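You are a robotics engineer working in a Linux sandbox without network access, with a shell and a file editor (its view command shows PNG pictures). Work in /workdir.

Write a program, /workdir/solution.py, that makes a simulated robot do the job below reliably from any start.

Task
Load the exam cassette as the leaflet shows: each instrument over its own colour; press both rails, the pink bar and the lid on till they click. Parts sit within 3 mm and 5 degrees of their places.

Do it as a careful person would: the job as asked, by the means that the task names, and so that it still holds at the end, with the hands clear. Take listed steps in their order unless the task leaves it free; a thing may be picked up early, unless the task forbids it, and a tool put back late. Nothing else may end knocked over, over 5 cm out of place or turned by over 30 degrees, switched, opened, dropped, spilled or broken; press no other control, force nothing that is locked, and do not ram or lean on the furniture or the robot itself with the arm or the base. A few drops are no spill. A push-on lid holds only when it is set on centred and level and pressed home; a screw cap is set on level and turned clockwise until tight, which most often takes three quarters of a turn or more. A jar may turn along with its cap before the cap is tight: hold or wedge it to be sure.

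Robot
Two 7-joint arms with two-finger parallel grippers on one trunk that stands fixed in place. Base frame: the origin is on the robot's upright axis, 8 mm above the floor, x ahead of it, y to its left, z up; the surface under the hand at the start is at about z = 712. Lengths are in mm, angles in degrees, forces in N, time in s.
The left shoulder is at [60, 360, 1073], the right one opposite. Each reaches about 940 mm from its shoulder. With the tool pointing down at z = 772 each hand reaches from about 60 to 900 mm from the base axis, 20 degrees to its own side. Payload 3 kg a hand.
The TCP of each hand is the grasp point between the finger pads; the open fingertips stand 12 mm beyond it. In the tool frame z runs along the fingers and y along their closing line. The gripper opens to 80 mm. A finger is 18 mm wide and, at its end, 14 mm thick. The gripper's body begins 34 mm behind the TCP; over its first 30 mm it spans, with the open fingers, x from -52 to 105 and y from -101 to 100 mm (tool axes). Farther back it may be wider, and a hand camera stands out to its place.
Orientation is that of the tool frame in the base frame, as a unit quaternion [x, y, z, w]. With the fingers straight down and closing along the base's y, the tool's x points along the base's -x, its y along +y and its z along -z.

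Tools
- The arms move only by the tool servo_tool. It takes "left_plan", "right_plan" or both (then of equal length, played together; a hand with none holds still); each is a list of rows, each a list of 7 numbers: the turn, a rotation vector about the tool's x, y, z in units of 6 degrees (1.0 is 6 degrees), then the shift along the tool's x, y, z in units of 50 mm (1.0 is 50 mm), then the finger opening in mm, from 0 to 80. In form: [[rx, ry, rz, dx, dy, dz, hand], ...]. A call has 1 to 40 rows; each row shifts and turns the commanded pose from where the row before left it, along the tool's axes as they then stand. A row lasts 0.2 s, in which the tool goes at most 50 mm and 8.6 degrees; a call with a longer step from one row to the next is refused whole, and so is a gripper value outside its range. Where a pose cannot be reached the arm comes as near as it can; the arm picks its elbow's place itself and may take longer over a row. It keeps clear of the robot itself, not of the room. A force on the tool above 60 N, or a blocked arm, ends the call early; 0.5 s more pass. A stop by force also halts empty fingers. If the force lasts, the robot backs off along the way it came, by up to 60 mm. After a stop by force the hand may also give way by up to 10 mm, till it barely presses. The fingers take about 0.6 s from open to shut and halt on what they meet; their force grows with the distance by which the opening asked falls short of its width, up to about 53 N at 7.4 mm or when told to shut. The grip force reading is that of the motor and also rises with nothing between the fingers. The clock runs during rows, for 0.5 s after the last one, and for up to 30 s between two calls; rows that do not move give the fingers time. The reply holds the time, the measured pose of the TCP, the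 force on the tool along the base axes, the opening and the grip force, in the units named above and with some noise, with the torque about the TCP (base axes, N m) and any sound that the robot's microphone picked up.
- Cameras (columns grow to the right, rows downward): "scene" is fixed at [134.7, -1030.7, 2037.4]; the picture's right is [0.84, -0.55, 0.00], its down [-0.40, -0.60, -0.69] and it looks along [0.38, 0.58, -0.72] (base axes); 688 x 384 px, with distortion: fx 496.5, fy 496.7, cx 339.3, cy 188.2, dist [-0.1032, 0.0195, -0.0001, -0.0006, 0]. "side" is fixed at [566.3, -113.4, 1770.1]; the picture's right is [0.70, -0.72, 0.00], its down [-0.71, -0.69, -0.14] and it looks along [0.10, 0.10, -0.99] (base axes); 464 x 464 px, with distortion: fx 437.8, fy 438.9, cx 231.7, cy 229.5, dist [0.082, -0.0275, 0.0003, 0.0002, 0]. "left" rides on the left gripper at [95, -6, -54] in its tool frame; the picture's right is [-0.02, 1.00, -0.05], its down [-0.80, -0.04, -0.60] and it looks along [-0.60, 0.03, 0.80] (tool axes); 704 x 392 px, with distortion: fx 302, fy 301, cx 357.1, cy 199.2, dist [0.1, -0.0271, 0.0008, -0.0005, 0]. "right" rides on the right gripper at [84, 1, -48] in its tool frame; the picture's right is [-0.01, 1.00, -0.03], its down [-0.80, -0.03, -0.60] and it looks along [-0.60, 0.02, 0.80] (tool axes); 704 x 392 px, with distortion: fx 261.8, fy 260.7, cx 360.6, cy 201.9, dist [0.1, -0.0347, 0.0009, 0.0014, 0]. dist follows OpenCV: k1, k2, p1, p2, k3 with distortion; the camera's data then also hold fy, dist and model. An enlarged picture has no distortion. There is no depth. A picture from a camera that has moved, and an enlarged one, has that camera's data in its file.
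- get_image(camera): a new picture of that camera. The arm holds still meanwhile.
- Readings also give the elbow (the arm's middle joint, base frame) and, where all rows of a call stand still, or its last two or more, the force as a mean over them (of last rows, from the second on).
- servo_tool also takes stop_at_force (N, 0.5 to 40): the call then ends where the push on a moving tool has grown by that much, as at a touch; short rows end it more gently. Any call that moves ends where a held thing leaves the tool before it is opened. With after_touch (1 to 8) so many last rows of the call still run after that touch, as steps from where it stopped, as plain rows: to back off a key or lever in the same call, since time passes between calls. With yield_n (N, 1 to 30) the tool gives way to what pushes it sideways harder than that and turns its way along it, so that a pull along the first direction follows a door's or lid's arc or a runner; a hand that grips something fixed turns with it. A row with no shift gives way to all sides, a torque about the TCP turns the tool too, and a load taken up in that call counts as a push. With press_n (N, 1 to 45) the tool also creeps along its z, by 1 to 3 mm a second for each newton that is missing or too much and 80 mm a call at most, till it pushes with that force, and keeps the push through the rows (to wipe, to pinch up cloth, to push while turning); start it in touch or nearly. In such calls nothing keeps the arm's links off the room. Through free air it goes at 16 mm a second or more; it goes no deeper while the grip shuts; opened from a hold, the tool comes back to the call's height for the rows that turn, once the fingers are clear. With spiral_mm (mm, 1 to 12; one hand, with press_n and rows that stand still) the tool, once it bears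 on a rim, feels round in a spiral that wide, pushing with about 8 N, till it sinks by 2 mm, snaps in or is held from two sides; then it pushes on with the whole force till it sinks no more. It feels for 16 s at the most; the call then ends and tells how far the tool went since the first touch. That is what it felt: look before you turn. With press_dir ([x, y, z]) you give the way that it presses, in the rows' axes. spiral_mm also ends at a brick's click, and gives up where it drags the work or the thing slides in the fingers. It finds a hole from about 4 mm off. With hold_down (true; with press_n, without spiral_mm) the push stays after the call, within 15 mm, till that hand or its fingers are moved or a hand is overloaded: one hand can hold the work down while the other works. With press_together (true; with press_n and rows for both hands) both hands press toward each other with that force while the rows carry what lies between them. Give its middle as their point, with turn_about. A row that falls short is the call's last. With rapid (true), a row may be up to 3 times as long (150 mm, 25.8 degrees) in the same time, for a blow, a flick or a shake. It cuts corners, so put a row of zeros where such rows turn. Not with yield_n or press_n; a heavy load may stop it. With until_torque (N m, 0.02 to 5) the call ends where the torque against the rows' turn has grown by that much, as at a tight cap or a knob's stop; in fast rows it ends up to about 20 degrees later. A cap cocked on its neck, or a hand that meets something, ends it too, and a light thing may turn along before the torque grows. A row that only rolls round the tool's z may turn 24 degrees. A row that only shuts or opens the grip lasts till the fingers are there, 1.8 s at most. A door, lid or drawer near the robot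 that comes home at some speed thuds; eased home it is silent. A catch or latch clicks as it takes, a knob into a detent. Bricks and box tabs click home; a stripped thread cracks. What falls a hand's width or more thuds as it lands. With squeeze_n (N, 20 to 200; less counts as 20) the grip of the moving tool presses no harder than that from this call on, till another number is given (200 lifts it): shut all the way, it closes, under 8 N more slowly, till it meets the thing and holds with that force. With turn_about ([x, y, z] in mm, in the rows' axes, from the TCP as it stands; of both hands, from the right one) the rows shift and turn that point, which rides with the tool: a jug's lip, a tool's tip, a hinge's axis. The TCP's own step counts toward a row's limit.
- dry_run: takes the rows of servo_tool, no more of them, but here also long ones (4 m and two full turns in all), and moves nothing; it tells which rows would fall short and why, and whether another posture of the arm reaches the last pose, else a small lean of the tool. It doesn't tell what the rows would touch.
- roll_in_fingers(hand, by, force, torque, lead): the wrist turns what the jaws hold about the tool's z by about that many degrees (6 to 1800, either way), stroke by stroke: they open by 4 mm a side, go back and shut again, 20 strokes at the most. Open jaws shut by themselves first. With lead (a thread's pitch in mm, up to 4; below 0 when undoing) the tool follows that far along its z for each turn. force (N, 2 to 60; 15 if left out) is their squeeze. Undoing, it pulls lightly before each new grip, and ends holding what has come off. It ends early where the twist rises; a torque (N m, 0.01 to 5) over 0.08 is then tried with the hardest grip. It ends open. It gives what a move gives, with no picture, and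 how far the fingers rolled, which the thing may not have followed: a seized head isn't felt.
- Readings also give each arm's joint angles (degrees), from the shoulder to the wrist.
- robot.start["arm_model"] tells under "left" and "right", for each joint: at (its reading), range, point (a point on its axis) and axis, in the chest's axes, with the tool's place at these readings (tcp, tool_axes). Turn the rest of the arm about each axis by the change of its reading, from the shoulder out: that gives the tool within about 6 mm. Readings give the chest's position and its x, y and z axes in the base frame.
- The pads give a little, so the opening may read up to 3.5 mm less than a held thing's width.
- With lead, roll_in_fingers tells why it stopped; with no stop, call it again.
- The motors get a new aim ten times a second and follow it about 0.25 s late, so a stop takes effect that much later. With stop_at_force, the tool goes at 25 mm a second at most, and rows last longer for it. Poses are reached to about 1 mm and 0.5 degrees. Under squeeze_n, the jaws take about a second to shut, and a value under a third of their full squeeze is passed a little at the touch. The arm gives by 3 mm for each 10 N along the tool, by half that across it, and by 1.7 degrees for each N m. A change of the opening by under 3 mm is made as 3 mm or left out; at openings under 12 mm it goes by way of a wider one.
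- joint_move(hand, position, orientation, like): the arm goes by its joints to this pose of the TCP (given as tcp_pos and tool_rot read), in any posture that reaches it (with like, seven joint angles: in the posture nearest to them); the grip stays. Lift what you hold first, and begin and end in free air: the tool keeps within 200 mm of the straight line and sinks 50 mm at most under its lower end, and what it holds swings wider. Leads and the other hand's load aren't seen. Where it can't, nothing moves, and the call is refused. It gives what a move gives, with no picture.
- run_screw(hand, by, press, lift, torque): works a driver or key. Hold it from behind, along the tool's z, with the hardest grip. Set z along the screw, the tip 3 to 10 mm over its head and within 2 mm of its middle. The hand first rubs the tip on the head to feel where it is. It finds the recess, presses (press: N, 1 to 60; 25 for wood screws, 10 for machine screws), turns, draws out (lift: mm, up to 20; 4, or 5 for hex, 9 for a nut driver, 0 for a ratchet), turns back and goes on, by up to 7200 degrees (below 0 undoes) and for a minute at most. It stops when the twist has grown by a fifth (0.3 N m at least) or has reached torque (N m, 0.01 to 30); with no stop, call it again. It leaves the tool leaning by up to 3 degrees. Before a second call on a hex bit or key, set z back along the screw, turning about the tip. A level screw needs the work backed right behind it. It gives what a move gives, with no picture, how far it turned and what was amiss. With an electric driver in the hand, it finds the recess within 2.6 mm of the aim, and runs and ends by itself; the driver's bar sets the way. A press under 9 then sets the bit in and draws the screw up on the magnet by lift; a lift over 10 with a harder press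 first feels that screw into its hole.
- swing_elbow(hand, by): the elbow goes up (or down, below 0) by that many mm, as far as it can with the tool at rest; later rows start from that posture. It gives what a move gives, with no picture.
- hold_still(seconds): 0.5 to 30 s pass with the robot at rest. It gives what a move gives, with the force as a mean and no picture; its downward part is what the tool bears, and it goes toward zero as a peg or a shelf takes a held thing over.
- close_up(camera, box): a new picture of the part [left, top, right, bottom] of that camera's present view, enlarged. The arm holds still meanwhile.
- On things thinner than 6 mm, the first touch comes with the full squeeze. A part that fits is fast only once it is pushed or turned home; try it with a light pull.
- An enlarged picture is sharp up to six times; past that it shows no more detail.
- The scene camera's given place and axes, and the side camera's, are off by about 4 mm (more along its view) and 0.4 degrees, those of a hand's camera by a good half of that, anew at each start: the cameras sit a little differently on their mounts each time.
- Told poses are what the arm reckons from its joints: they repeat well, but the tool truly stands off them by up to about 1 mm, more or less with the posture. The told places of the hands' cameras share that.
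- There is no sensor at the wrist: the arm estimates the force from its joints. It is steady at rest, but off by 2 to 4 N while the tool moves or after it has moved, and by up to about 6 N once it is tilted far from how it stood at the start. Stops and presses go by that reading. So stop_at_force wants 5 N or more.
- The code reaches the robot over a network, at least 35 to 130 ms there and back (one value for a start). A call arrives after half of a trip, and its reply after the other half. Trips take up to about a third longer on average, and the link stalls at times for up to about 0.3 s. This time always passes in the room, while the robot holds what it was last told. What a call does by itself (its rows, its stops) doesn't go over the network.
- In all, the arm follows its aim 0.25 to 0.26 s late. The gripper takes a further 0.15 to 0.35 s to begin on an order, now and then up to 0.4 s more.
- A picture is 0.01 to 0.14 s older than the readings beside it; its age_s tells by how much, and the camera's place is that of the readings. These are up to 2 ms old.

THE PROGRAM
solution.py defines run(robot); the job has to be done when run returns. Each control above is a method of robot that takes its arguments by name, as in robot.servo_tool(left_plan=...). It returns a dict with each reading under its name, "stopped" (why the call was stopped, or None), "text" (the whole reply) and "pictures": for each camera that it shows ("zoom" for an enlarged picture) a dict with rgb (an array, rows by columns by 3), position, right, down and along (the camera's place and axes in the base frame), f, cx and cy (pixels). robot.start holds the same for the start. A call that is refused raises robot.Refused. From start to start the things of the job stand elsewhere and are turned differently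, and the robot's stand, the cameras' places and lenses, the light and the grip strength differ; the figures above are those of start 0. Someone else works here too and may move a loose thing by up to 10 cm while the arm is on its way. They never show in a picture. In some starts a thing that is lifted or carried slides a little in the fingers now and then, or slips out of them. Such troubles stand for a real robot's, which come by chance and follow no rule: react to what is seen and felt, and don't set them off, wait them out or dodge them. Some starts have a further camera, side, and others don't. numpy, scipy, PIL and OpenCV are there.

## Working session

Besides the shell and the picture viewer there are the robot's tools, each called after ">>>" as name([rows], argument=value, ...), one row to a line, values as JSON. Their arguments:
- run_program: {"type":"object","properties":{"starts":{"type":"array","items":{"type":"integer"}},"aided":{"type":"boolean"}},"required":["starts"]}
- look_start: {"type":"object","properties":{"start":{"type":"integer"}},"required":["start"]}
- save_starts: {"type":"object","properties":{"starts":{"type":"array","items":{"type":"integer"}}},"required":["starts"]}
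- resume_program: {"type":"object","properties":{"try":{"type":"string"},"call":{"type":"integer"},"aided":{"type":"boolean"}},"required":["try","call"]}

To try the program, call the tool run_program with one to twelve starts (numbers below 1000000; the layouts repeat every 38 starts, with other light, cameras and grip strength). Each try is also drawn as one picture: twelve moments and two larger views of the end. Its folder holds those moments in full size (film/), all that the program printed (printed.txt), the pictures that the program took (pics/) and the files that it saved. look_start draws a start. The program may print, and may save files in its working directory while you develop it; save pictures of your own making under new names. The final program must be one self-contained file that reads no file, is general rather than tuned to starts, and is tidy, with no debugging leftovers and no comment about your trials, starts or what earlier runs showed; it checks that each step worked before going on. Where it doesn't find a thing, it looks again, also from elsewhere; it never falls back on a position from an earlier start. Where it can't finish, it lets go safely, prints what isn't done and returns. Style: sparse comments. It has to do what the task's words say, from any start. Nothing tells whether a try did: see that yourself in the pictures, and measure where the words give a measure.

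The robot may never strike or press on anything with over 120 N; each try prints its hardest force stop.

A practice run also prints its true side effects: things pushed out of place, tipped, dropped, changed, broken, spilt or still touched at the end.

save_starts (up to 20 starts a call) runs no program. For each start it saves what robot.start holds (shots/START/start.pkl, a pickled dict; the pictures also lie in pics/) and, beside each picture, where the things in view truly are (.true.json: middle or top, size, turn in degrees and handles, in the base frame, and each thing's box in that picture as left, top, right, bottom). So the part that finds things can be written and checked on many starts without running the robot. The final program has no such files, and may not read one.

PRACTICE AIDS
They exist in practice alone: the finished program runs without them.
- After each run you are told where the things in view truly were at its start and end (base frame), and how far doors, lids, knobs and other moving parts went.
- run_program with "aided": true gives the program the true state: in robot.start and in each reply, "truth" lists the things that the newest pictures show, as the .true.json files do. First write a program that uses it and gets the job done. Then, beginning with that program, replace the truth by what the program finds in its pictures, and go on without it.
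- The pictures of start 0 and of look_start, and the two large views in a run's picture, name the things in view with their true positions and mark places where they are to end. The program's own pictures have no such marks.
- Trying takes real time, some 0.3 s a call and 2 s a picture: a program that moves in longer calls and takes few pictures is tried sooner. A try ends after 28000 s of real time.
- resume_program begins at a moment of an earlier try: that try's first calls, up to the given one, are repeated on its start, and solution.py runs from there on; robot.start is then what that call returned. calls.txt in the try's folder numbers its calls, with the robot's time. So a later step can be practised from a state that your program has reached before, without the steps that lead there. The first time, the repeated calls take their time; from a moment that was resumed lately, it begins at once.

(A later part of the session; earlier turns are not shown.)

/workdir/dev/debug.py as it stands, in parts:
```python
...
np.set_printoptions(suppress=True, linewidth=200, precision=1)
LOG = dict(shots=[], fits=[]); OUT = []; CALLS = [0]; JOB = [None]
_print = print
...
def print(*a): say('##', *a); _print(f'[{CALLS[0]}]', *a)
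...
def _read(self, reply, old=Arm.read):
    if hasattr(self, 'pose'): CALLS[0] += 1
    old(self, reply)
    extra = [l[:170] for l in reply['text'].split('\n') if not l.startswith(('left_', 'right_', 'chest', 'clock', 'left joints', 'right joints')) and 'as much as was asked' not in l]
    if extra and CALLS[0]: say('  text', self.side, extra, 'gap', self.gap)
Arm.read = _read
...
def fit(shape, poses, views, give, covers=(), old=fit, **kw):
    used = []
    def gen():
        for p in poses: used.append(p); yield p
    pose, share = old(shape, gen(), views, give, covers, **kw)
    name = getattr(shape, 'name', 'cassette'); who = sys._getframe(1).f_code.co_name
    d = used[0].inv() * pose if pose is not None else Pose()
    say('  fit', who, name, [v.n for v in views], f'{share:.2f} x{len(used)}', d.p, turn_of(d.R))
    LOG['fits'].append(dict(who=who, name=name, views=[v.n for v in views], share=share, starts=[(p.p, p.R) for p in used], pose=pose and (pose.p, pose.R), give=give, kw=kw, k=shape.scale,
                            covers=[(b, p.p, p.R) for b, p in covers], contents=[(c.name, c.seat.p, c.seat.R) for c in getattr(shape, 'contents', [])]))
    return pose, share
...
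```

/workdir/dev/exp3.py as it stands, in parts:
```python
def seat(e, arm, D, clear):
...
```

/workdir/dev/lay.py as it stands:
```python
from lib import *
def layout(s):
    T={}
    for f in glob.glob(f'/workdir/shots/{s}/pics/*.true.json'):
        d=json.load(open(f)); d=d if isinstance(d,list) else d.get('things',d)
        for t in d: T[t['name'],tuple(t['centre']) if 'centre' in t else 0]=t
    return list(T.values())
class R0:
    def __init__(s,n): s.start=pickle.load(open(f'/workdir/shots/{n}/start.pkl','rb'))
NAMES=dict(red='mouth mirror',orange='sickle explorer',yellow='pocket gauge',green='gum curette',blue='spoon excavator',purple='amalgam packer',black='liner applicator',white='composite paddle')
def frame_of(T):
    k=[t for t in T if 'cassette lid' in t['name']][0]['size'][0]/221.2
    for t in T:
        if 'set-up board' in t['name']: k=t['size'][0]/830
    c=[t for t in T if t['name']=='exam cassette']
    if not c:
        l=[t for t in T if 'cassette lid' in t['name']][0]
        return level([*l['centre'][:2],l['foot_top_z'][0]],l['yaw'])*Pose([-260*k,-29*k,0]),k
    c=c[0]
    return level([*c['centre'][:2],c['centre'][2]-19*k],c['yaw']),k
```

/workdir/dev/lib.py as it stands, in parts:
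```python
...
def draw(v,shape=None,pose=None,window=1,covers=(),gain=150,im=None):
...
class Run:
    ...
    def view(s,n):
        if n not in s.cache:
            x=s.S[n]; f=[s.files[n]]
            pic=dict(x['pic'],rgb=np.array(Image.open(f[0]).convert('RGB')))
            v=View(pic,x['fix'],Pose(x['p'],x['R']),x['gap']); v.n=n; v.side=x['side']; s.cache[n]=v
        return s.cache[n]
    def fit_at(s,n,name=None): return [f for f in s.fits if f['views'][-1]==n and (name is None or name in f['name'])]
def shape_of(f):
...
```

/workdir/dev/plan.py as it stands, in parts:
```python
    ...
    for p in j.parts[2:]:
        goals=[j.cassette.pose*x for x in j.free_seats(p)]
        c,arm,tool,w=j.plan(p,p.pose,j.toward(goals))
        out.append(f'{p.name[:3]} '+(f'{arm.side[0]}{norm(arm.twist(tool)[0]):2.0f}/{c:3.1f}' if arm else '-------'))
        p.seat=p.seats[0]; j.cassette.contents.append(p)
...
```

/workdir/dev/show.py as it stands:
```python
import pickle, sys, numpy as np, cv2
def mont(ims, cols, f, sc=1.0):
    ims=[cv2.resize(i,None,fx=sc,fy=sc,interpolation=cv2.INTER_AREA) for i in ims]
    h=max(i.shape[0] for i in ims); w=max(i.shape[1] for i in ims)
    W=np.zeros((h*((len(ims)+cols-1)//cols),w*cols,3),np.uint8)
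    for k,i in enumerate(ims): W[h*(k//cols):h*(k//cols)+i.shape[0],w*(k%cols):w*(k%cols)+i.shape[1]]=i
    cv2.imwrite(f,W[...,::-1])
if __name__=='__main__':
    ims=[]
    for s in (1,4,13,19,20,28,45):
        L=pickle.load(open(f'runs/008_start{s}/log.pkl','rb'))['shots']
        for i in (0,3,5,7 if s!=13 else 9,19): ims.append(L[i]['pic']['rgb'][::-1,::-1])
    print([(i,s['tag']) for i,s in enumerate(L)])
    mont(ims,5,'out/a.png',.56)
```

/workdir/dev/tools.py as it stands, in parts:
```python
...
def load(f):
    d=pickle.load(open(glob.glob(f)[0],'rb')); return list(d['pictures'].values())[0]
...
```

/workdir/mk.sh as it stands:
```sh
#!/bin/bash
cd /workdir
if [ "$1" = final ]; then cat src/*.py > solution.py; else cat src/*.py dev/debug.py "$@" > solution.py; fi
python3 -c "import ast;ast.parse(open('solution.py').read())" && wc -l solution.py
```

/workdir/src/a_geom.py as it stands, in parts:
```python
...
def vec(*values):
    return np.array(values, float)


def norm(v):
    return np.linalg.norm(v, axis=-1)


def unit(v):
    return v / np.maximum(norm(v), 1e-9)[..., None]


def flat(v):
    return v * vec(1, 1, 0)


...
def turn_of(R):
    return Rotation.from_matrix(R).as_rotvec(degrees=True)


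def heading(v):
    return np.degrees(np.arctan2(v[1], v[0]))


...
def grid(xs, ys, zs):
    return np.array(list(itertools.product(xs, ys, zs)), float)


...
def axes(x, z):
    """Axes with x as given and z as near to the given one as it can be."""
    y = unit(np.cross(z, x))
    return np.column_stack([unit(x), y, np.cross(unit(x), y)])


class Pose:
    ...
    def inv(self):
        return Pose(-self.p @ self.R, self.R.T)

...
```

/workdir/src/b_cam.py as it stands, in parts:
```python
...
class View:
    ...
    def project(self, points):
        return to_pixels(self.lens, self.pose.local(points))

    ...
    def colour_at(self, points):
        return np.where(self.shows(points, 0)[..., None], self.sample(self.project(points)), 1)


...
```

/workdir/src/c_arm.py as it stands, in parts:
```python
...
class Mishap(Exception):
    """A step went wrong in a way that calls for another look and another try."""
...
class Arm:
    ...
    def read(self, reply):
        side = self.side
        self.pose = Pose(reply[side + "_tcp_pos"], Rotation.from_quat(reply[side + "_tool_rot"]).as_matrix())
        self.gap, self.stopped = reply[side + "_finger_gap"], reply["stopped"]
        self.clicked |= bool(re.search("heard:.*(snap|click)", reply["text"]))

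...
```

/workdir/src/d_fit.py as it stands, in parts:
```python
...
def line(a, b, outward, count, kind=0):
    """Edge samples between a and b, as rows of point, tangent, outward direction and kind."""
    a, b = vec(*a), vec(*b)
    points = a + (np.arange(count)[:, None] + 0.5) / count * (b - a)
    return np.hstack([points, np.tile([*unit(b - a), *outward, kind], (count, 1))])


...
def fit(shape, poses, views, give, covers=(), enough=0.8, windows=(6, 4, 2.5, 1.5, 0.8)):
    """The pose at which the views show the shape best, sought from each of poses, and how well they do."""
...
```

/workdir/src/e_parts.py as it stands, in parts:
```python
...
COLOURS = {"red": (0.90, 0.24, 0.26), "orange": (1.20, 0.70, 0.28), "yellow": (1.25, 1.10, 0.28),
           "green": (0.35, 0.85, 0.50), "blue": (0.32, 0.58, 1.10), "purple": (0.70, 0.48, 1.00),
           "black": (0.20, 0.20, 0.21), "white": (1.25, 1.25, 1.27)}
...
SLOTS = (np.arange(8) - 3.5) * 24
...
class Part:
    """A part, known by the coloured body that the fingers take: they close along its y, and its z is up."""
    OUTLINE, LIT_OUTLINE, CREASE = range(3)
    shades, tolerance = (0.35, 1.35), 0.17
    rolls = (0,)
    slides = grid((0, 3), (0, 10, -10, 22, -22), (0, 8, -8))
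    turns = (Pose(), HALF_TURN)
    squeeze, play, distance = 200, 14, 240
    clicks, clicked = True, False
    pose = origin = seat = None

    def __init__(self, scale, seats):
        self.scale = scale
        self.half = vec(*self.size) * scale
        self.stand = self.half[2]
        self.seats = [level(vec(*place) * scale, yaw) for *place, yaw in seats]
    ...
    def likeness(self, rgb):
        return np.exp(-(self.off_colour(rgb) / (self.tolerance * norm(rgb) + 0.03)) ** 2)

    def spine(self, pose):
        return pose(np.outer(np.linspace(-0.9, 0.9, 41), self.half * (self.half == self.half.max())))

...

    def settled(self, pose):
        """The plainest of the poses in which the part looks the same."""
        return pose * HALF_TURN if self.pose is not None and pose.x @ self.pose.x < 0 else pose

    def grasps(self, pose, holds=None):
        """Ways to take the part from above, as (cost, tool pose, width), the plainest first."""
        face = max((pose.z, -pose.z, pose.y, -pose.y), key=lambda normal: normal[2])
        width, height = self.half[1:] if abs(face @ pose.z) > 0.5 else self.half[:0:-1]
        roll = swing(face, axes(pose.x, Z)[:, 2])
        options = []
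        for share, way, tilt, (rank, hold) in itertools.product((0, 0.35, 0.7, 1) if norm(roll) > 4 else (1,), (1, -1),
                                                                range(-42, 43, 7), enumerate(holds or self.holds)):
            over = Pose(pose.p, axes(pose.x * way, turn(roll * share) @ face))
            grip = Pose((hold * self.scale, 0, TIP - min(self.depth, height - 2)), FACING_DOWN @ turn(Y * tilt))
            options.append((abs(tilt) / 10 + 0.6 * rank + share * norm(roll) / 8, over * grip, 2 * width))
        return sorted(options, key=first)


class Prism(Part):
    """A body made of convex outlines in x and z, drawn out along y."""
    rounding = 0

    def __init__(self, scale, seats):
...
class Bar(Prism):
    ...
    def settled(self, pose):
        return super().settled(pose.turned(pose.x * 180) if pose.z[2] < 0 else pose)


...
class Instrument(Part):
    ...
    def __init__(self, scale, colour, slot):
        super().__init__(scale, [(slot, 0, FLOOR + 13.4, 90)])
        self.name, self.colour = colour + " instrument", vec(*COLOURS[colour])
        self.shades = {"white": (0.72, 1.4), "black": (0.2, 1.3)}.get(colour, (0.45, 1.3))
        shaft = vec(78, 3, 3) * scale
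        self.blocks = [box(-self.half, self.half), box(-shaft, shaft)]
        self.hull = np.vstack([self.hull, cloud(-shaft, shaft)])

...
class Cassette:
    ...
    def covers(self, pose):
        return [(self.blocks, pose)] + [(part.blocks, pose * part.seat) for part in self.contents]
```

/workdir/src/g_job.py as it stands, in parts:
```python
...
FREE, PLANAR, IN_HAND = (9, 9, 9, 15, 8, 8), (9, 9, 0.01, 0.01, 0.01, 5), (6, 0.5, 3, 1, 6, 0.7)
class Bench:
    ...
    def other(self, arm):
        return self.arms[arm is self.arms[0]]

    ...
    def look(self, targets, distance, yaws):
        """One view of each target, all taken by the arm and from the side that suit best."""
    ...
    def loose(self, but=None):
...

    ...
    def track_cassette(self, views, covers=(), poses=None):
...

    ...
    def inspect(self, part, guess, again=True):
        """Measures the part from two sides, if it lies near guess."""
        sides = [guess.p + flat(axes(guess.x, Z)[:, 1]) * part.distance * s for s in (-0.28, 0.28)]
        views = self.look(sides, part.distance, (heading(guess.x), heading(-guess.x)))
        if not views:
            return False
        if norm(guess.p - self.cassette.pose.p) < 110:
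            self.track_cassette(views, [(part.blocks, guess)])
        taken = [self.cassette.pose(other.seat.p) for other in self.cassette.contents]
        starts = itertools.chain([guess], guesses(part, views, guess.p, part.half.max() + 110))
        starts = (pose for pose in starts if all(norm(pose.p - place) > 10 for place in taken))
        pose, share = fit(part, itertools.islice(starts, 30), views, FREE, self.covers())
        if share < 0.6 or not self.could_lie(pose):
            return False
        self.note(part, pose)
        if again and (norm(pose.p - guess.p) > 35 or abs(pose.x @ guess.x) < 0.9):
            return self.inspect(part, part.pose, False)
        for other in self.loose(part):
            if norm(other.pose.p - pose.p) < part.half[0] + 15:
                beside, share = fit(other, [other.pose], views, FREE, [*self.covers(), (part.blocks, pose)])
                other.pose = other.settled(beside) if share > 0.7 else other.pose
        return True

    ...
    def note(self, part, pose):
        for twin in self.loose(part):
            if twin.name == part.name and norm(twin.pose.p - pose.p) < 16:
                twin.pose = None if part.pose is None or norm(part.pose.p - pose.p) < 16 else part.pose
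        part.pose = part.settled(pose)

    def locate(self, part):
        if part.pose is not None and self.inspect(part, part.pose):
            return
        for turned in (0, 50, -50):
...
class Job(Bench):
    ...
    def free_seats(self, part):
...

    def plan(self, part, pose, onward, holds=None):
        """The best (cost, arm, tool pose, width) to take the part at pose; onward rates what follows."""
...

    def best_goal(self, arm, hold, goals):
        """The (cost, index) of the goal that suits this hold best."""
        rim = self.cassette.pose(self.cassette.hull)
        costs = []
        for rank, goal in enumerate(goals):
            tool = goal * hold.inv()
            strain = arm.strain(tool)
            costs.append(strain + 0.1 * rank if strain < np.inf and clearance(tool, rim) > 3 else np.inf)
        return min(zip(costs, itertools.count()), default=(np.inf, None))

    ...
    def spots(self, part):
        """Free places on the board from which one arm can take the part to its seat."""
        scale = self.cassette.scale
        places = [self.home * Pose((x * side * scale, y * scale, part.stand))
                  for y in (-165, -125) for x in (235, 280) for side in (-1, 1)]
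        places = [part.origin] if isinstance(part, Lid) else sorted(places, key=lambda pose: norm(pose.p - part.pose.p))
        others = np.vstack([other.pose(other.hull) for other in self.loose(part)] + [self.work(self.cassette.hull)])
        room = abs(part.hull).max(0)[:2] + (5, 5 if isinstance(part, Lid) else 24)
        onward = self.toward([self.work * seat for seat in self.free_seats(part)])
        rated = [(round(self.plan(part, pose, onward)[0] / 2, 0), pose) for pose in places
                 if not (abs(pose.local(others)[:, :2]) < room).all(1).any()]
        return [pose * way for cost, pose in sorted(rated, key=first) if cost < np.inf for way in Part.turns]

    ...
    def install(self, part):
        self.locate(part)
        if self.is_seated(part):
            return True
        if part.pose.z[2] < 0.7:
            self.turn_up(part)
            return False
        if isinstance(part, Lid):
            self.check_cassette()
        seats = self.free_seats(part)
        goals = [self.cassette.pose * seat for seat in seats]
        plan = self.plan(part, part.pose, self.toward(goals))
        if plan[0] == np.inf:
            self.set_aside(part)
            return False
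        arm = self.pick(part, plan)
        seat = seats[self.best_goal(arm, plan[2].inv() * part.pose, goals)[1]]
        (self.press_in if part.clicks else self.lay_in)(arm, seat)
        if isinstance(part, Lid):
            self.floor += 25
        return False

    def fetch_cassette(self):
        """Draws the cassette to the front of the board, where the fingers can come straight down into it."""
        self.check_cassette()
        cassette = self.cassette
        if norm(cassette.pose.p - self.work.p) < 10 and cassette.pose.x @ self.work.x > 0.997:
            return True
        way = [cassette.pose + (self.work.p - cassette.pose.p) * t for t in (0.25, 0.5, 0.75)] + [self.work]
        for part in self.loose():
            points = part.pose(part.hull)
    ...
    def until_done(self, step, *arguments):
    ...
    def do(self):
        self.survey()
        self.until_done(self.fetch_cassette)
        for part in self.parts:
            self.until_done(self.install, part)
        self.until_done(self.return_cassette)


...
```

```bash
cd /workdir && sed -n '18,40p' runs/015_start9/trace.txt | cut -c1-150; grep -E "is_seated.*True|STOP|inspect.*instr.*x3" runs/015_start9/trace.txt | cut -c1-150;  grep -A40 "pick black" runs/015_start9/trace.txt | cut -c1-150 | head -30; echo; grep -A22 "pick black" runs/015_start0/trace.txt | cut -c1-330 | head -24
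```

```text
[41]   fit inspect pink bar [39, 41] 0.99 x1 [-0.6 -1.4  0.5] [-0.3 -0.2 -0.8]
[41] set_aside pink bar
[41] pick pink bar [ -11.4 -138.9    5.8] yaw 176 tilt 0 cost 0.5 left lean 0 yaw -105 at [-31.1  -0.    9.7]
[44]   fit pick pink bar [44] 0.00 x1 [0. 0. 0.] [0. 0. 0.]
[44] ## Trying again: the pink bar is no longer where it was.
[49]   fit track_cassette cassette [49] 0.94 x1 [-0.2  0.5  0. ] [ 0.  0. -0.]
[53]   fit inspect pink bar [51, 53] 0.99 x2 [49.5 12.2  0. ] [ 0.5  0.1 -0.1]
[57]   fit inspect pink bar [55, 57] 0.99 x1 [ 0.   0.4 -0.4] [-0.3 -0.1 -0. ]
[57] set_aside pink bar
[57] pick pink bar [ -61.6 -148.5    5.6] yaw 176 tilt 0 cost 0.5 left lean 0 yaw -105 at [-31.1   0.    9.7]
[60]   fit pick pink bar [60] 1.00 x1 [0.2 0.4 0. ] [ 0.  -0.   0.3]
[62]   feel left pick 0.6  [ 0.6 -0.2  0.6]
[63]   fingers left 0 12.5
[65]   fit check_hold pink bar [65] 1.00 x1 [-0.8 -0.  -0.4] [0.  0.4 0.2]
[67]   feel left put_down 5.9 STOP [0.  0.6 5.9]
[67] let_go pink bar [-228.3 -159.8    5.3] yaw 180 tilt 0
[68]   fingers left 26.5 26.6
[69] fetch_cassette False [-0.1  0.5  0. ] yaw -0 tilt 0
[72]   fit track_cassette cassette [72] 0.94 x1 [ 0.3 -0.3  0. ] [ 0.  0. -0.]
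[74]   fit track_cassette cassette [74] 0.67 x1 [-0.8  0.7  0. ] [ 0.   0.  -0.3]
[75]   feel right fetch_cassette 0.5  [ 0.6 -0.7  0.4]
[76]   fingers right 0 2.9
[78]   fingers right 16 15.8
[67]   feel left put_down 5.9 STOP [0.  0.6 5.9]
[100]   feel right press_in 4.7 STOP [-0.1  0.2  4.7]
[109] is_seated rail True [-0.1 -0.  -0.3] [-0.2 -0.2  0. ]
[128]   feel right press_in 5.0 STOP [-0.1  0.1  5. ]
[138] is_seated rail True [ 0.3 -0.2 -0.1] [ 0.3 -0.2  0.1]
[162] is_seated red instrument True [ 0.5 -0.5 -0.2] [-0.   0.   0.1]
[184] is_seated orange instrument True [-0.4 -0.   0.7] [-0.   0.4  0.1]
[206] is_seated yellow instrument True [-0.3  0.9  0.2] [-0.   0.3 -0.2]
[228]   fit inspect green instrument [226, 228] 0.78 x3 [-0.4  0.   1. ] [ 4.7  0.5 -0.2]
[228] is_seated green instrument True [-0.7 -0.9  1. ] [-0.   0.5 -0.2]
[248] is_seated blue instrument True [-0.3  0.3  1. ] [-0.   0.5  0.3]
[268] is_seated purple instrument True [-0.4 -1.   1. ] [-0.   0.5 -0.1]
[377]   fit inspect black instrument [375, 377] 0.40 x3 [-143.6   19.3  -12.4] [-1.   1.4 -2.8]
[272] pick black instrument [-375.4  -14.6   13. ] yaw 90 tilt 0 cost 0.7 left lean 0 yaw -11 at [-17.5  -0.    8.7]
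[274]   fit pick black instrument [274] 0.89 x1 [-0.1  0.1  0. ] [-0.  0. -0.]
[276]   feel left pick 0.5  [-0.4  0.1  0.5]
[277]   fingers left 0 10.3
[279]   fit check_hold black instrument [279] 0.95 x1 [0.5 0.  0.3] [ 0.  -0.5  0. ]
[279]   fit track_cassette cassette [279] 0.80 x1 [-0.3 -0.2 -0. ] [-0.  -0.  -0.1]
[280]   feel left lay_in -0.4  [-0.5  0.6 -0.4]
[281]   fit check_hold black instrument [281] 1.00 x1 [-0.3  0.  -0.1] [ 0.  -0.1  0. ]
[282] let_go black instrument [  58.7 -136.1   26.9] yaw 90 tilt 0
[283]   fingers left 14.3 14.3
[288]   fit track_cassette cassette [286, 288] 0.72 x1 [ 0.4 -0.4 -0. ] [-0. -0.  0.]
[288]   fit inspect black instrument [286, 288] 0.46 x1 [-7.8 -0.3 10.3] [-1.2  2.6 -0.4]
[305]   fit inspect black instrument [303, 305] 0.06 x1 [-4.6  5.3 -2.6] [-0.2  0.7  2.8]
[309]   fit inspect black instrument [307, 309] 0.04 x1 [-0.   0.8 -0.2] [ 0.   0.3 -0.5]
[313]   fit inspect black instrument [311, 313] 0.54 x7 [  -4.6 -104.8   10.9] [ 9.3  6.8 41. ]
[317]   fit inspect black instrument [315, 317] 0.52 x7 [-87.7 -11.3  48.2] [ 0.2 -0.3 18.4]
[336]   fit inspect black instrument [334, 336] 0.06 x1 [-0.3  1.   1.7] [-0.1  0.1  0.6]
[340]   fit inspect black instrument [338, 340] 0.04 x1 [-0.1  3.9 -0.7] [ 0.  -0.  -0.2]
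[344]   fit inspect black instrument [342, 344] 0.14 x1 [ 0.8 -4.9 -0.7] [ 1.1 -0.2  2.3]
[348]   fit inspect black instrument [346, 348] 0.56 x7 [-164.4  108.1   -2.1] [ -1.    0.6 -76.2]
[365]   fit inspect black instrument [363, 365] 0.12 x1 [ 0.2 -0.1 -0.5] [ 0.4 -0.2  0.4]
[369]   fit inspect black instrument [367, 369] 0.17 x1 [ 0.1 -0.  -0.2] [-0.8  2.4 -0.1]
[373]   fit inspect black instrument [371, 373] 0.00 x1 [0. 0. 0.] [0. 0. 0.]
[377]   fit inspect black instrument [375, 377] 0.40 x3 [-143.6   19.3  -12.4] [-1.   1.4 -2.8]
[377] ## Stopped: the black instrument is not to be seen. Not done: black instrument, white instrument, pink bar, lid.

[287] pick black instrument [-373.1  -14.3   13.6] yaw 90 tilt 1 cost 2.9 left lean 15 yaw 14 at [-14.7   0.   12.6]
[289]   fit pick black instrument [289] 0.81 x1 [-0.2  0.   0. ] [ 0.  -0.  -0.2]
[291]   feel left pick -0.0  [ 0.  -0.1 -0. ]
[292]   fingers left 0 10.4
[294]   fit check_hold black instrument [294] 0.93 x1 [-0.6  0.1  0.1] [0.  0.1 0.1]
[294]   fit track_cassette cassette [294] 0.68 x1 [0.1 1.6 0. ] [ 0. -0. -0.]
[295]   feel left lay_in 0.4  [0.7 0.6 0.5]
[296]   fit check_hold black instrument [296] 0.88 x1 [-0.8  0.1 -0.3] [0.  0.1 0. ]
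[299] let_go black instrument [  58.1 -123.    29.3] yaw 90 tilt 0
[300]   fingers left 14.4 14.4
[306]   fit track_cassette cassette [304, 306] 0.71 x1 [-0.3 -1.5 -0. ] [-0.  0. -0.]
[306]   fit inspect black instrument [304, 306] 0.36 x1 [-4.3 -0.9  7.9] [ 0.9  4.8 -2.4]
[312]   text left ['left hand out of reach, approached as far as the arm can: row 10 (row 10: joint 1 at its end (1 is at the shoulder); short by 26.0 mm and 0.0 degrees)'] gap 79.9
[312] ## Trying again: the left arm fell short.
[315]   text left ['left hand out of reach, approached as far as the arm can: row 3 (row 3: joint 1 at its end (1 is at the shoulder); short by 29.0 mm and 0.0 degrees)'] gap 79.9
[315] ## Trying again: the left arm fell short.
[318]   text left ['left hand out of reach, approached as far as the arm can: row 3 (row 3: joint 1 at its end (1 is at the shoulder); short by 29.0 mm and 0.0 degrees)'] gap 79.9
[318] ## Trying again: the left arm fell short.
[321]   text left ['left hand out of reach, approached as far as the arm can: row 3 (row 3: joint 1 at its end (1 is at the shoulder); short by 28.0 mm and 0.0 degrees)'] gap 79.9
[321] ## Trying again: the left arm fell short.
[324]   text left ['left hand out of reach, approached as far as the arm can: row 3 (row 3: joint 1 at its end (1 is at the shoulder); short by 28.0 mm and 0.0 degrees)'] gap 79.9
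[324] ## Trying again: the left arm fell short.
[327]   text left ['left hand out of reach, approached as far as the arm can: row 3 (row 3: joint 1 at its end (1 is at the shoulder); short by 27.0 mm and 0.0 degrees)'] gap 79.9
[327] ## Trying again: the left arm fell short.
```

```bash
cd /workdir && export OMP_NUM_THREADS=1; cat > dev/t1.py <<'EOF'
from lib import *
ims=[]
for st,ns in ((9,(286,288)),(0,(304,306))):
    r=Run('015',st)
    for n in ns: ims.append(r.view(n).lens['rgb'][::-1,::-1])
mont(ims,2,'/workdir/out/a.png',1.25)
r=Run('015',0)
for n in (306,308,310,311,314): 
    if n in r.S: x=r.S[n]; print(n,x['side'],x['p'],x['R'].round(2).tolist())
import pickle
st=pickle.load(open('/workdir/shots/0/start.pkl','rb'))
print(st['arm_model']['left'])
EOF
python3 dev/t1.py
```

```text
306 right [717.8 -67.1 826.9] [[-0.97, -0.25, 0.0], [-0.25, 0.97, -0.0], [-0.0, -0.0, -1.0]]
311 left [572.6 185.3 905.1] [[-0.97, -0.25, -0.0], [-0.25, 0.97, 0.0], [-0.0, 0.0, -1.0]]
{'at': [-0.3, -7.51, 0.28, 135.65, 0.05, 51.81, -0.04], 'range': [[-164.0, 164.0], [-99.0, 99.0], [-164.0, 164.0], [6.0, 174.0], [-164.0, 164.0], [-33.0, 179.0], [-209.0, 119.0]], 'point': [[60.0, 360.0, 0.0], [60.0, 360.0, 0.0], [18.7, 359.8, 313.3], [100.5, 359.8, 324.1], [453.4, 360.1, 151.8], [453.4, 360.1, 151.8], [541.5, 360.2, 44.8]], 'axis': [[0.0, 0.0, -1.0], [-0.0052, 1.0, 0.0], [0.1307, 0.0007, -0.9914], [-0.0004, 1.0, 0.0006], [-0.7865, -0.0007, 0.6177], [-0.0009, 1.0, 0.0], [-0.0008, 0.0, 1.0]], 'slides': [False, False, False, False, False, False, False], 'tcp': [541.6, 360.2, -55.2], 'tool_axes': [[-1.0, -0.0003, -0.0008], [-0.0003, 1.0, 0.0], [0.0008, 0.0, -1.0]]}
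```

View /workdir/out/a.png

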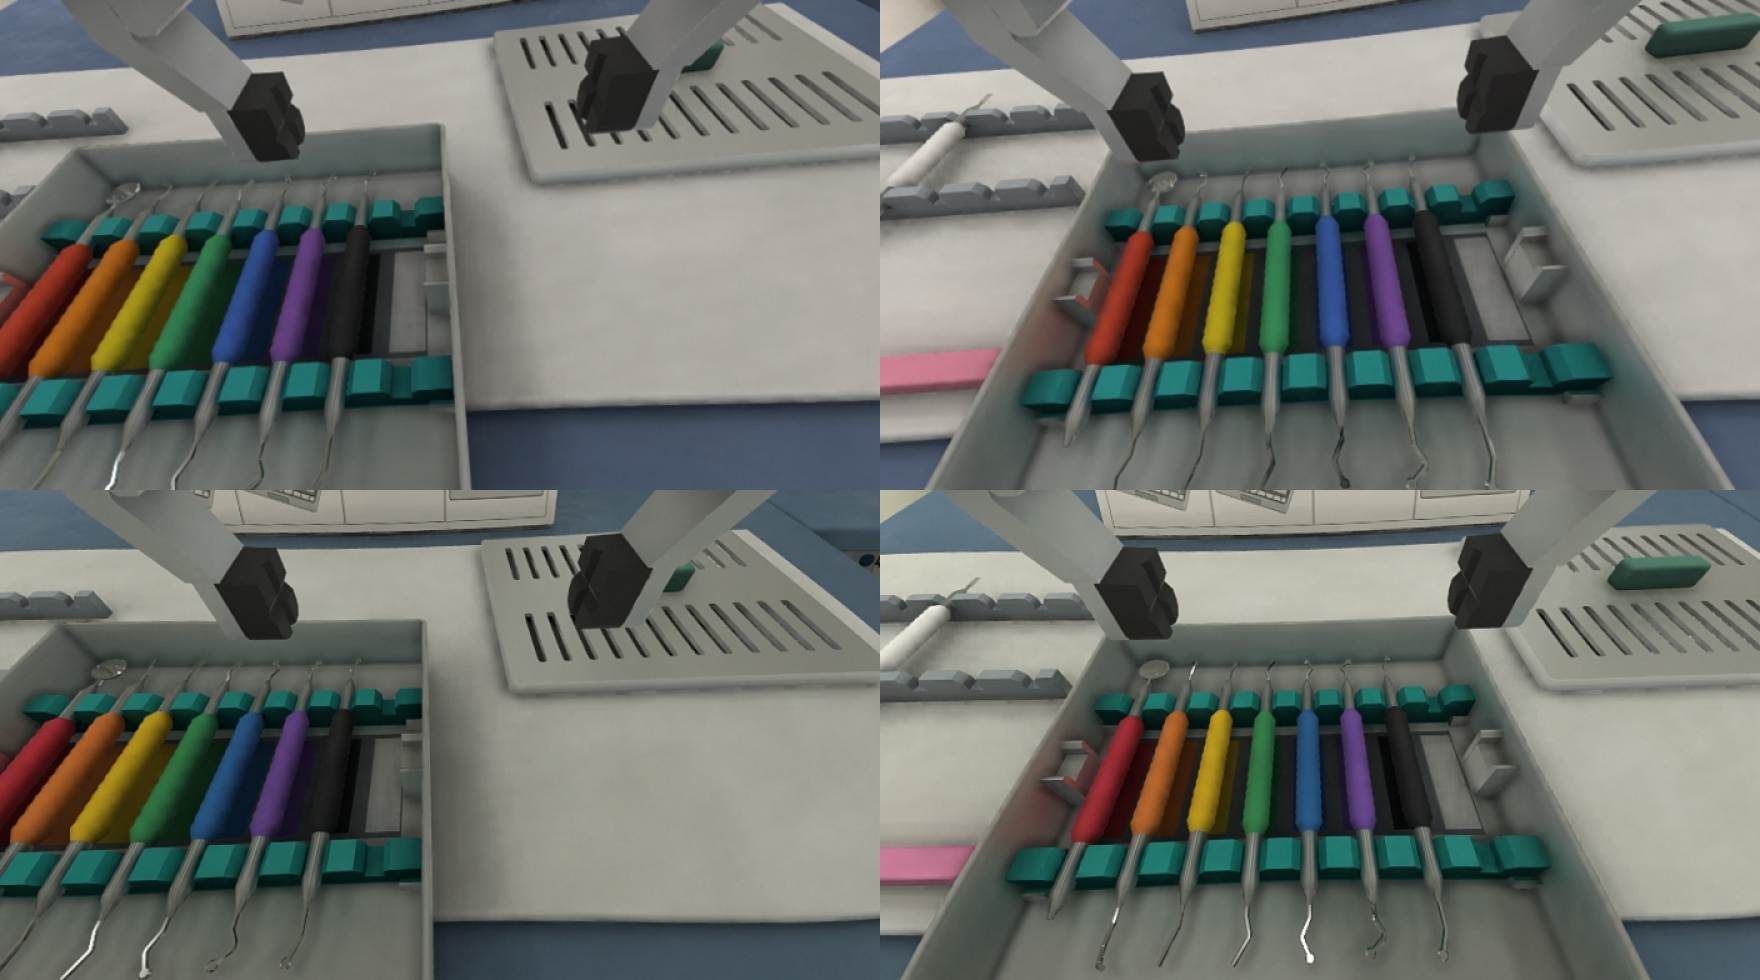

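```bash
cd /workdir && export OMP_NUM_THREADS=1; cat > dev/t2.py <<'EOF'
from lib import *
class Bedded(Instrument):
    RN=3.6
    def edges(self, eye, up):
        length, radius, _ = self.half
        toward = unit(eye * vec(0, 1, 1))
        aside = np.cross(X, toward)
        rows = []
        for s in (-1, 1):
            for t in (-1,1):
                rim = self.RN*self.scale * t * aside
                rows.append(line(rim + X * s*38*self.scale, rim + X * s*48*self.scale, t * aside, 8,2))
            end = X * s * length + toward * radius * 0.62
            shoulder = X * s * length * 0.83 + toward * radius
            end = max(end, shoulder, key=lambda point: s * unit(point - eye)[0])
            rows.append(line(end - aside * 1.5, end + aside * 1.5, X * s, 10))
        return np.vstack(rows)
    def contrast(self,view,pose):
        c=super().contrast(view,pose)
        return lambda i,o,k,f: np.where(k[:,None]==2,(i-o)[...,0],c(i,o,k,f))
ims=[]
for st,n in ((9,288),(0,306)):
    r=Run('015',st); fc=r.fit_at(n,'cassette')[0]; C=Pose(*fc['pose']); k=fc['k']; V=[r.view(m) for m in fc['views']]
    cas=shape_of(fc); covers=cas.covers(C)[:3]
    for rn in (3.2,3.6,4.0):
      Bedded.RN=rn
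      for i,c in enumerate(COLOURS):
        if i<3: continue
        b=Bedded(k,c,SLOTS[i]); seat=C*b.seats[0]
        p,s=fit(b,[seat],V,FREE,covers,windows=(3,2,1.5,0.8))
        d=seat.inv()*p
        print(st,rn,c,f'{s:.2f}',d.p.round(1),turn_of(d.R).round(1))
        if rn==3.6 and c=='black':
            for v in V:
                u=v.project(seat.p).astype(int); im=draw(v,b,p,0.8,covers,im=v.lens['rgb'].copy())
                ims.append(im[20:300,u[0]-60:u[0]+60])
mont(ims,4,'/workdir/out/a.png',3)
EOF
python3 dev/t2.py
```

```text
9 3.2 green 0.79 [-1.  -0.5  1. ] [-0.7  0.4  0.5]
9 3.2 blue 0.89 [ 1.3  0.9 -1.1] [-1.4 -0.6  0.3]
9 3.2 purple 0.81 [-0.   0.3 -0.9] [-1.  -0.5  0.1]
9 3.2 black 0.68 [-1.   0.7  1.5] [-5.2  0.4 -0.3]
9 3.2 white 0.44 [ 1.   0.8 -1.6] [ 0.4 -0.2  0.1]
9 3.6 green 0.95 [-1.1 -1.1  0.9] [0.8 0.3 0.3]
9 3.6 blue 0.98 [ 1.6  1.4 -1.5] [-2.1 -1.5  0.5]
9 3.6 purple 0.88 [ 0.4  0.6 -1.8] [-1.2 -1.   0.1]
9 3.6 black 0.88 [ 0.2  0.7 -1.1] [-0.6 -1.5  0.4]
9 3.6 white 0.52 [ 0.6  1.3 -1.6] [ 0.5  1.4 -0.7]
9 4.0 green 0.92 [-1.2 -1.4  0.8] [1.3 0.2 0.3]
9 4.0 blue 1.00 [ 1.4  1.7 -1.1] [-1.7 -1.2  0.6]
9 4.0 purple 0.88 [-1.2  1.6  1.4] [-2.2  0.8 -0. ]
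9 4.0 black 0.91 [-1.5  2.2  1.9] [-1.3  0.5 -0.2]
9 4.0 white 0.50 [ 0.6  2.4 -0.2] [ 0.6 -0.7  0.2]
0 3.2 green 0.88 [ 1.5  1.1 -1.3] [-0.  -0.8 -0.5]
0 3.2 blue 0.89 [ 1.7  0.9 -1.3] [-0.4 -0.6 -0.3]
0 3.2 purple 0.82 [ 1.6  0.4 -1.1] [ 0.2 -0.6 -0.1]
0 3.2 black 0.69 [ 2.1 -0.3 -0.6] [ 0.4 -1.1 -0.1]
0 3.2 white 0.68 [ 1.9  0.4 -2.4] [ 1.2 -0.6  0.2]
0 3.6 green 0.76 [ 1.6 -0.3 -2.2] [-1.  -2.1  0.5]
0 3.6 blue 0.72 [ 2.6  1.1 -3.3] [-1.3 -2.6 -0.7]
0 3.6 purple 0.99 [ 2.   0.5 -2. ] [-0.1 -1.1 -0.3]
0 3.6 black 0.88 [ 2.5 -0.3 -1.5] [ 0.7 -1.6 -0.1]
0 3.6 white 0.68 [ 2.3  0.3 -3.1] [ 1.1 -1.   0.2]
0 4.0 green 0.94 [ 0.2 -1.9  0.7] [0.4 0.2 0.3]
0 4.0 blue 0.80 [-0.1  0.   2. ] [-0.   1.3 -2.6]
0 4.0 purple 0.98 [ 2.3  1.  -2.7] [-0.1 -1.7  0.1]
0 4.0 black 0.91 [ 2.8 -0.6 -2. ] [ 0.7 -2.3 -0.6]
0 4.0 white 0.68 [ 2.5  0.6 -3.5] [ 1.1 -1.3  0.4]
```

View /workdir/out/a.png

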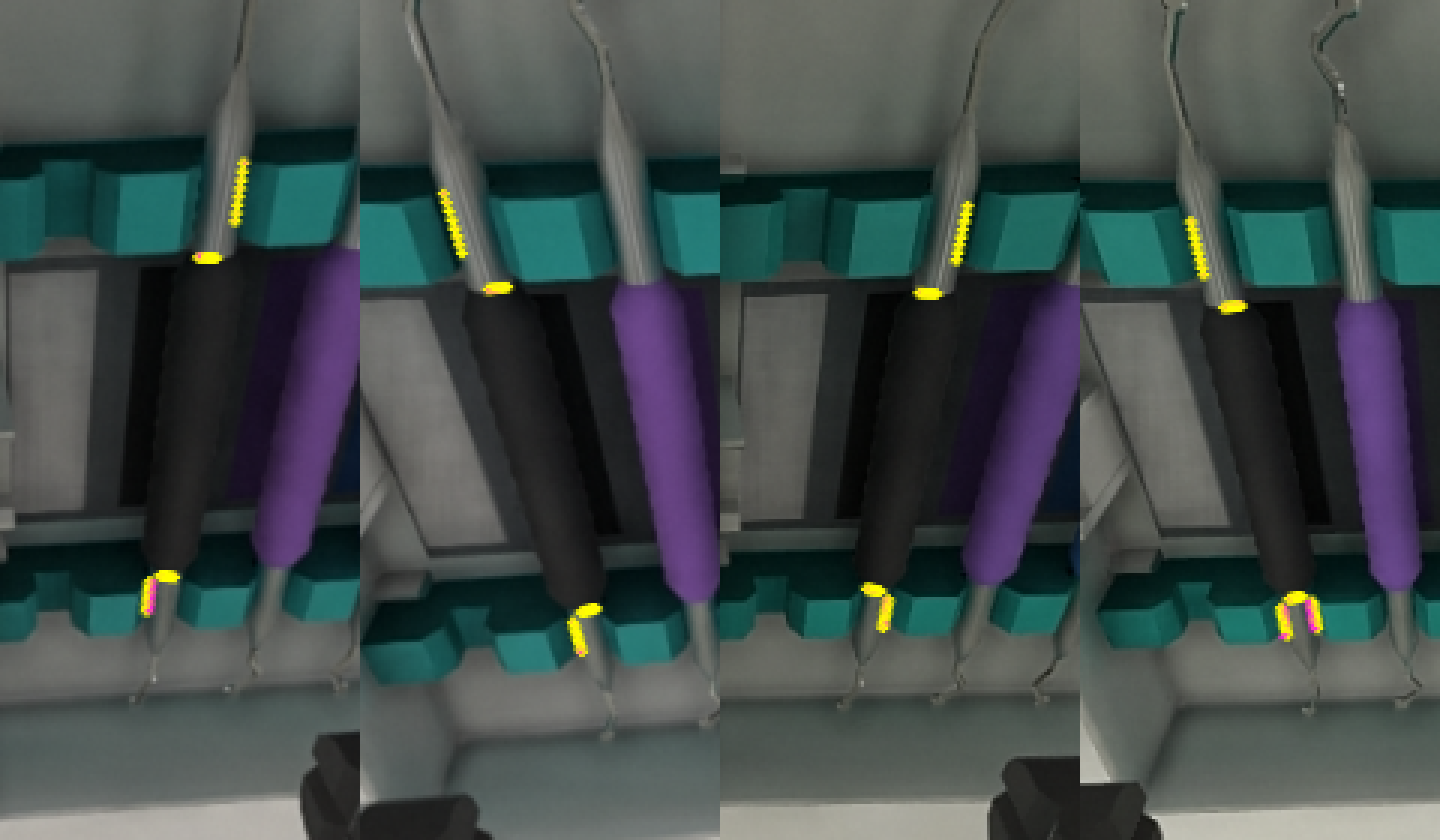

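```bash
cd /workdir && python3 - <<'EOF'
s=open('src/e_parts.py').read()
s=s.replace('''    def settled(self, pose):
        return super().settled(Pose(pose.p, axes(pose.x, Z)))
''','''    def settled(self, pose):
        return super().settled(Pose(pose.p, axes(pose.x, Z)))

    def bedded(self, views, seat):
        """The instrument's pose, if the views show bare metal in both its notches and its handle between them."""
        necks = np.array([view.colour_at(seat(grid((-46, -43, -40, 40, 43, 46), [0], [2]) * self.scale)) for view in views])
        metal = (necks[..., 0] > 0.65 * necks[..., 1]).reshape(-1, 3).sum(1).min() >= 2
        coloured = min(np.median(self.likeness(view.colour_at(self.spine(seat)))) for view in views) > 0.1
        pose, share = fit(Ends(self), [seat], views, (4, 0.01, 0.01, 0.01, 1, 0.01), windows=(4, 2, 1.2))
        return pose if metal and coloured and share > 0.6 else None


class Ends:
    """Only the two ends of a handle; they show even over a patch of the handle's own colour."""

    def __init__(self, part):
        self.part, self.contrast, self.members = part, part.contrast, [(self, Pose())]

    def edges(self, eye, up):
        rows = self.part.edges(eye, up)
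        return rows[abs(rows[:, 6]) > 0.5]
''')
open('src/e_parts.py','w').write(s)
s=open('src/g_job.py').read()
s=s.replace('''            self.track_cassette(views, [(part.blocks, guess)])
''','''            self.track_cassette(views, [(part.blocks, guess)])
            pose = isinstance(part, Instrument) and part.bedded(views, self.cassette.pose * part.seats[0])
            if pose:
                self.note(part, pose)
                return True
''')
s=s.replace('''                other.pose = other.settled(beside) if share > 0.7 else other.pose
''','''                if share > 0.7 and norm(beside.p - other.pose.p) < 8:
                    self.note(other, beside)
''')
s=s.replace('''        part.pose = part.settled(pose)

''','''        part.pose = part.settled(pose)
        if part.origin is not None and norm(pose.p - part.origin.p) < 8:
            part.origin = Pose(pose.p, axes(flat(part.pose.x), Z))

''')
s=s.replace('''    def best_goal(self, arm, hold, goals):
        """The (cost, index) of the goal that suits this hold best."""
        rim = self.cassette.pose(self.cassette.hull)
        costs = []
        for rank, goal in enumerate(goals):
            tool = goal * hold.inv()
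''','''    def best_goal(self, arm, hold, goals):
        """The (cost, index) of the goal that suits this hold best."""
        rim = self.cassette.pose(self.cassette.hull)
        costs = []
        for rank, goal in enumerate(goals):
            tool = goal * hold.inv()
''')
s=s.replace('''        places = [part.origin] if isinstance(part, Lid) else sorted(places, key=lambda pose: norm(pose.p - part.pose.p))
        others = np.vstack([other.pose(other.hull) for other in self.loose(part)] + [self.work(self.cassette.hull)])
        room = abs(part.hull).max(0)[:2] + (5, 5 if isinstance(part, Lid) else 24)
        onward = self.toward([self.work * seat for seat in self.free_seats(part)])
''','''        room = abs(part.hull).max(0)[:2] + (5, 24)
        if isinstance(part, (Instrument, Lid)):
            places = [other.origin for other in self.parts if type(other) is type(part) and other.origin is not None]
            room[1] -= 14
        places.sort(key=lambda pose: norm(pose.p - part.pose.p))
        others = np.vstack([other.pose(other.hull) for other in self.loose(part)] + [self.work(self.cassette.hull)])
        onward = self.toward([self.work * seat + Z * part.drop for seat in self.free_seats(part)])
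''')
s=s.replace("goals = [self.cassette.pose * seat for seat in seats]","goals = [self.cassette.pose * seat + Z * part.drop for seat in seats]")
s=s.replace('''    def fetch_cassette(self):''','''    def review(self):
        """Looks the loaded instruments over, and takes those that have left their notches off the list."""
        cassette = self.cassette
        for x in vec(-48, 48) * cassette.scale:
            views = self.look([cassette.pose((x + s, 0, 17)) for s in (-25, 25)], 180, [heading(cassette.pose.y)])
            if not self.track_cassette(views):
                raise Mishap("the cassette is no longer where it was")
            for part in [part for part in cassette.contents if not part.clicks and part.seat.p[0] * x > 0]:
                if not part.bedded(views, cassette.pose * part.seat):
                    part.pose, part.seat = cassette.pose * part.seat, None
                    cassette.contents.remove(part)
        return True

    def fetch_cassette(self):''')
s=s.replace('''        for part in self.parts:
            self.until_done(self.install, part)
''','''        for part in self.parts[:-2]:
            self.until_done(self.install, part)
        self.until_done(self.review)
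        for part in self.parts:
            if part.seat is None:
                self.until_done(self.install, part)
''')
open('src/g_job.py','w').write(s)
s=open('src/e_parts.py').read()
s=s.replace("squeeze, play, distance = 200, 14, 240","squeeze, play, distance, drop = 200, 14, 240, 0")
s=s.replace('''        shaft = vec(78, 3, 3) * scale
''','''        self.drop = 22 if abs(slot) == SLOTS[-1] else 6
        shaft = vec(78, 3, 3) * scale
''')
open('src/e_parts.py','w').write(s)
s=open('dev/debug.py').read()
s=s.replace("    if extra and CALLS[0]:","    LOG['joints'].append((CALLS[0], self.side, reply[self.side + '_joint angles'], self.pose.p, self.pose.R, reply[self.side + '_ft_force']))\n    if extra and CALLS[0]:").replace("LOG = dict(shots=[], fits=[])","LOG = dict(shots=[], fits=[], joints=[])")
s=s.replace("name = getattr(shape, 'name', 'cassette');","shape = getattr(shape, 'part', shape); name = getattr(shape, 'name', 'cassette');")
open('dev/debug.py','w').write(s)
s=open('dev/plan.py').read()
s=s.replace("goals=[j.cassette.pose*x for","goals=[j.cassette.pose*x+Z*p.drop for")
s=s.replace("        out.append(f'{p.name[:3]} '","""        tag=p.name[:3]
        if not arm:
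            sp=j.spots(p); c,arm,tool,w=j.plan(p,p.pose,j.toward(sp)); tag=tag.upper()
            if arm:
                p.pose=sp[j.best_goal(arm,tool.inv()*p.pose,sp)[1]]; c,arm,tool,w=j.plan(p,p.pose,j.toward(goals))
        out.append(f'{tag} '""")
open('dev/plan.py','w').write(s)
EOF
./mk.sh; export OMP_NUM_THREADS=1; python3 dev/plan.py | grep -E -e "----|[lr](2|3|4).*pin|[A-Z]"
```

```text
1443 solution.py
 0 [831. -22.] 14 red l 0/0.2 ora l 0/0.2 yel l 0/0.2 gre l 0/0.2 blu l 0/0.8 pur l 7/1.5 bla l14/2.2 whi l21/3.8 pin l 0/0.0 lid r42/7.1
 1 [ 794. -172.] -1 red l 7/0.8 ora l 0/0.1 yel r 7/1.5 gre l 7/1.4 blu l14/2.2 pur r14/1.9 bla l28/5.3 whi r21/3.5 pin r 0/0.4 lid r 0/0.4
 2 [ 812. -134.] 4 red l 0/0.7 ora l 0/0.1 yel l 7/1.5 gre l 7/1.5 blu l14/2.2 pur r14/3.0 bla l28/5.8 whi r28/5.7 pin r 0/0.4 lid r 7/1.3
 3 [ 808. -156.] -2 red l 7/1.4 ora l 0/0.1 yel l14/2.1 gre l 7/1.4 blu l14/2.1 pur l21/2.9 bla l28/4.6 whi l35/5.9 pin r 0/0.4 lid r 0/0.4
 5 [816. -85.] 4 red l 0/0.1 ora l 0/0.1 yel l 0/0.7 gre l 0/0.1 blu l 0/0.7 pur l 7/1.5 bla l14/2.2 whi l21/2.9 pin l 0/0.0 lid r14/1.8
12 [ 794. -135.] 0 red l 0/0.1 ora l 0/0.1 yel l 7/0.8 gre l 0/0.1 blu l 0/0.7 pur l 7/1.5 bla l14/2.3 whi l21/3.3 pin l 0/0.0 lid r 0/0.4
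13 [820. -47.] 9 red l 0/0.1 ora l 0/0.1 yel l 0/0.2 gre l 0/0.1 blu l 0/0.3 pur l 7/1.0 bla l14/2.0 whi l21/2.9 pin l 0/0.0 lid r21/2.5
17 [840. -61.] 5 red l 0/0.6 ora l 0/0.1 yel l 7/1.4 gre l 0/0.7 blu l 7/1.3 pur l14/1.9 bla l21/2.9 whi l21/3.8 pin l 0/0.0 lid r21/2.5
18 [ 820. -114.] 3 red l 0/0.7 ora l 0/0.1 yel l 7/1.5 gre l 0/0.7 blu l 7/1.5 pur l14/2.2 bla l35/4.0 whi l35/5.1 pin l 0/0.0 lid r14/1.8
20 [ 783. -276.] -4 red r 0/1.1 ora r14/2.6 yel r 0/0.5 gre r28/6.7 blu r14/1.9 pur r 0/0.5 bla r21/3.9 whi r 7/1.2 pin r 0/0.4 lid r 0/0.4
29 [ 760. -276.] -6 red r 0/1.1 ora l14/1.6 yel r 0/0.5 gre r28/3.5 blu r14/2.4 pur r 0/0.5 BLA r14/2.4 whi r 7/1.4 pin r 0/0.4 lid r 0/0.4
33 [796. -77.] 10 red l 0/0.2 ora l 0/0.2 yel l 0/0.2 gre l 0/0.2 blu l 0/0.2 pur l 7/0.9 bla l14/2.2 whi l21/3.0 pin l 0/0.0 lid r14/1.8
34 [843. -94.] 9 red l 0/0.3 ora l 0/0.1 yel l 7/1.5 gre l 7/1.5 blu l14/2.7 pur l28/4.3 BLA r28/6.1 WHI r35/7.5 pin r 0/0.4 lid r35/5.2
37 [ 785. -185.] -3 red l 7/1.0 ora l 0/0.1 yel r 0/1.1 gre l 7/1.4 blu l14/2.2 pur r 7/1.8 bla l28/4.9 whi r21/3.2 pin r 0/0.4 lid r 0/0.4
```

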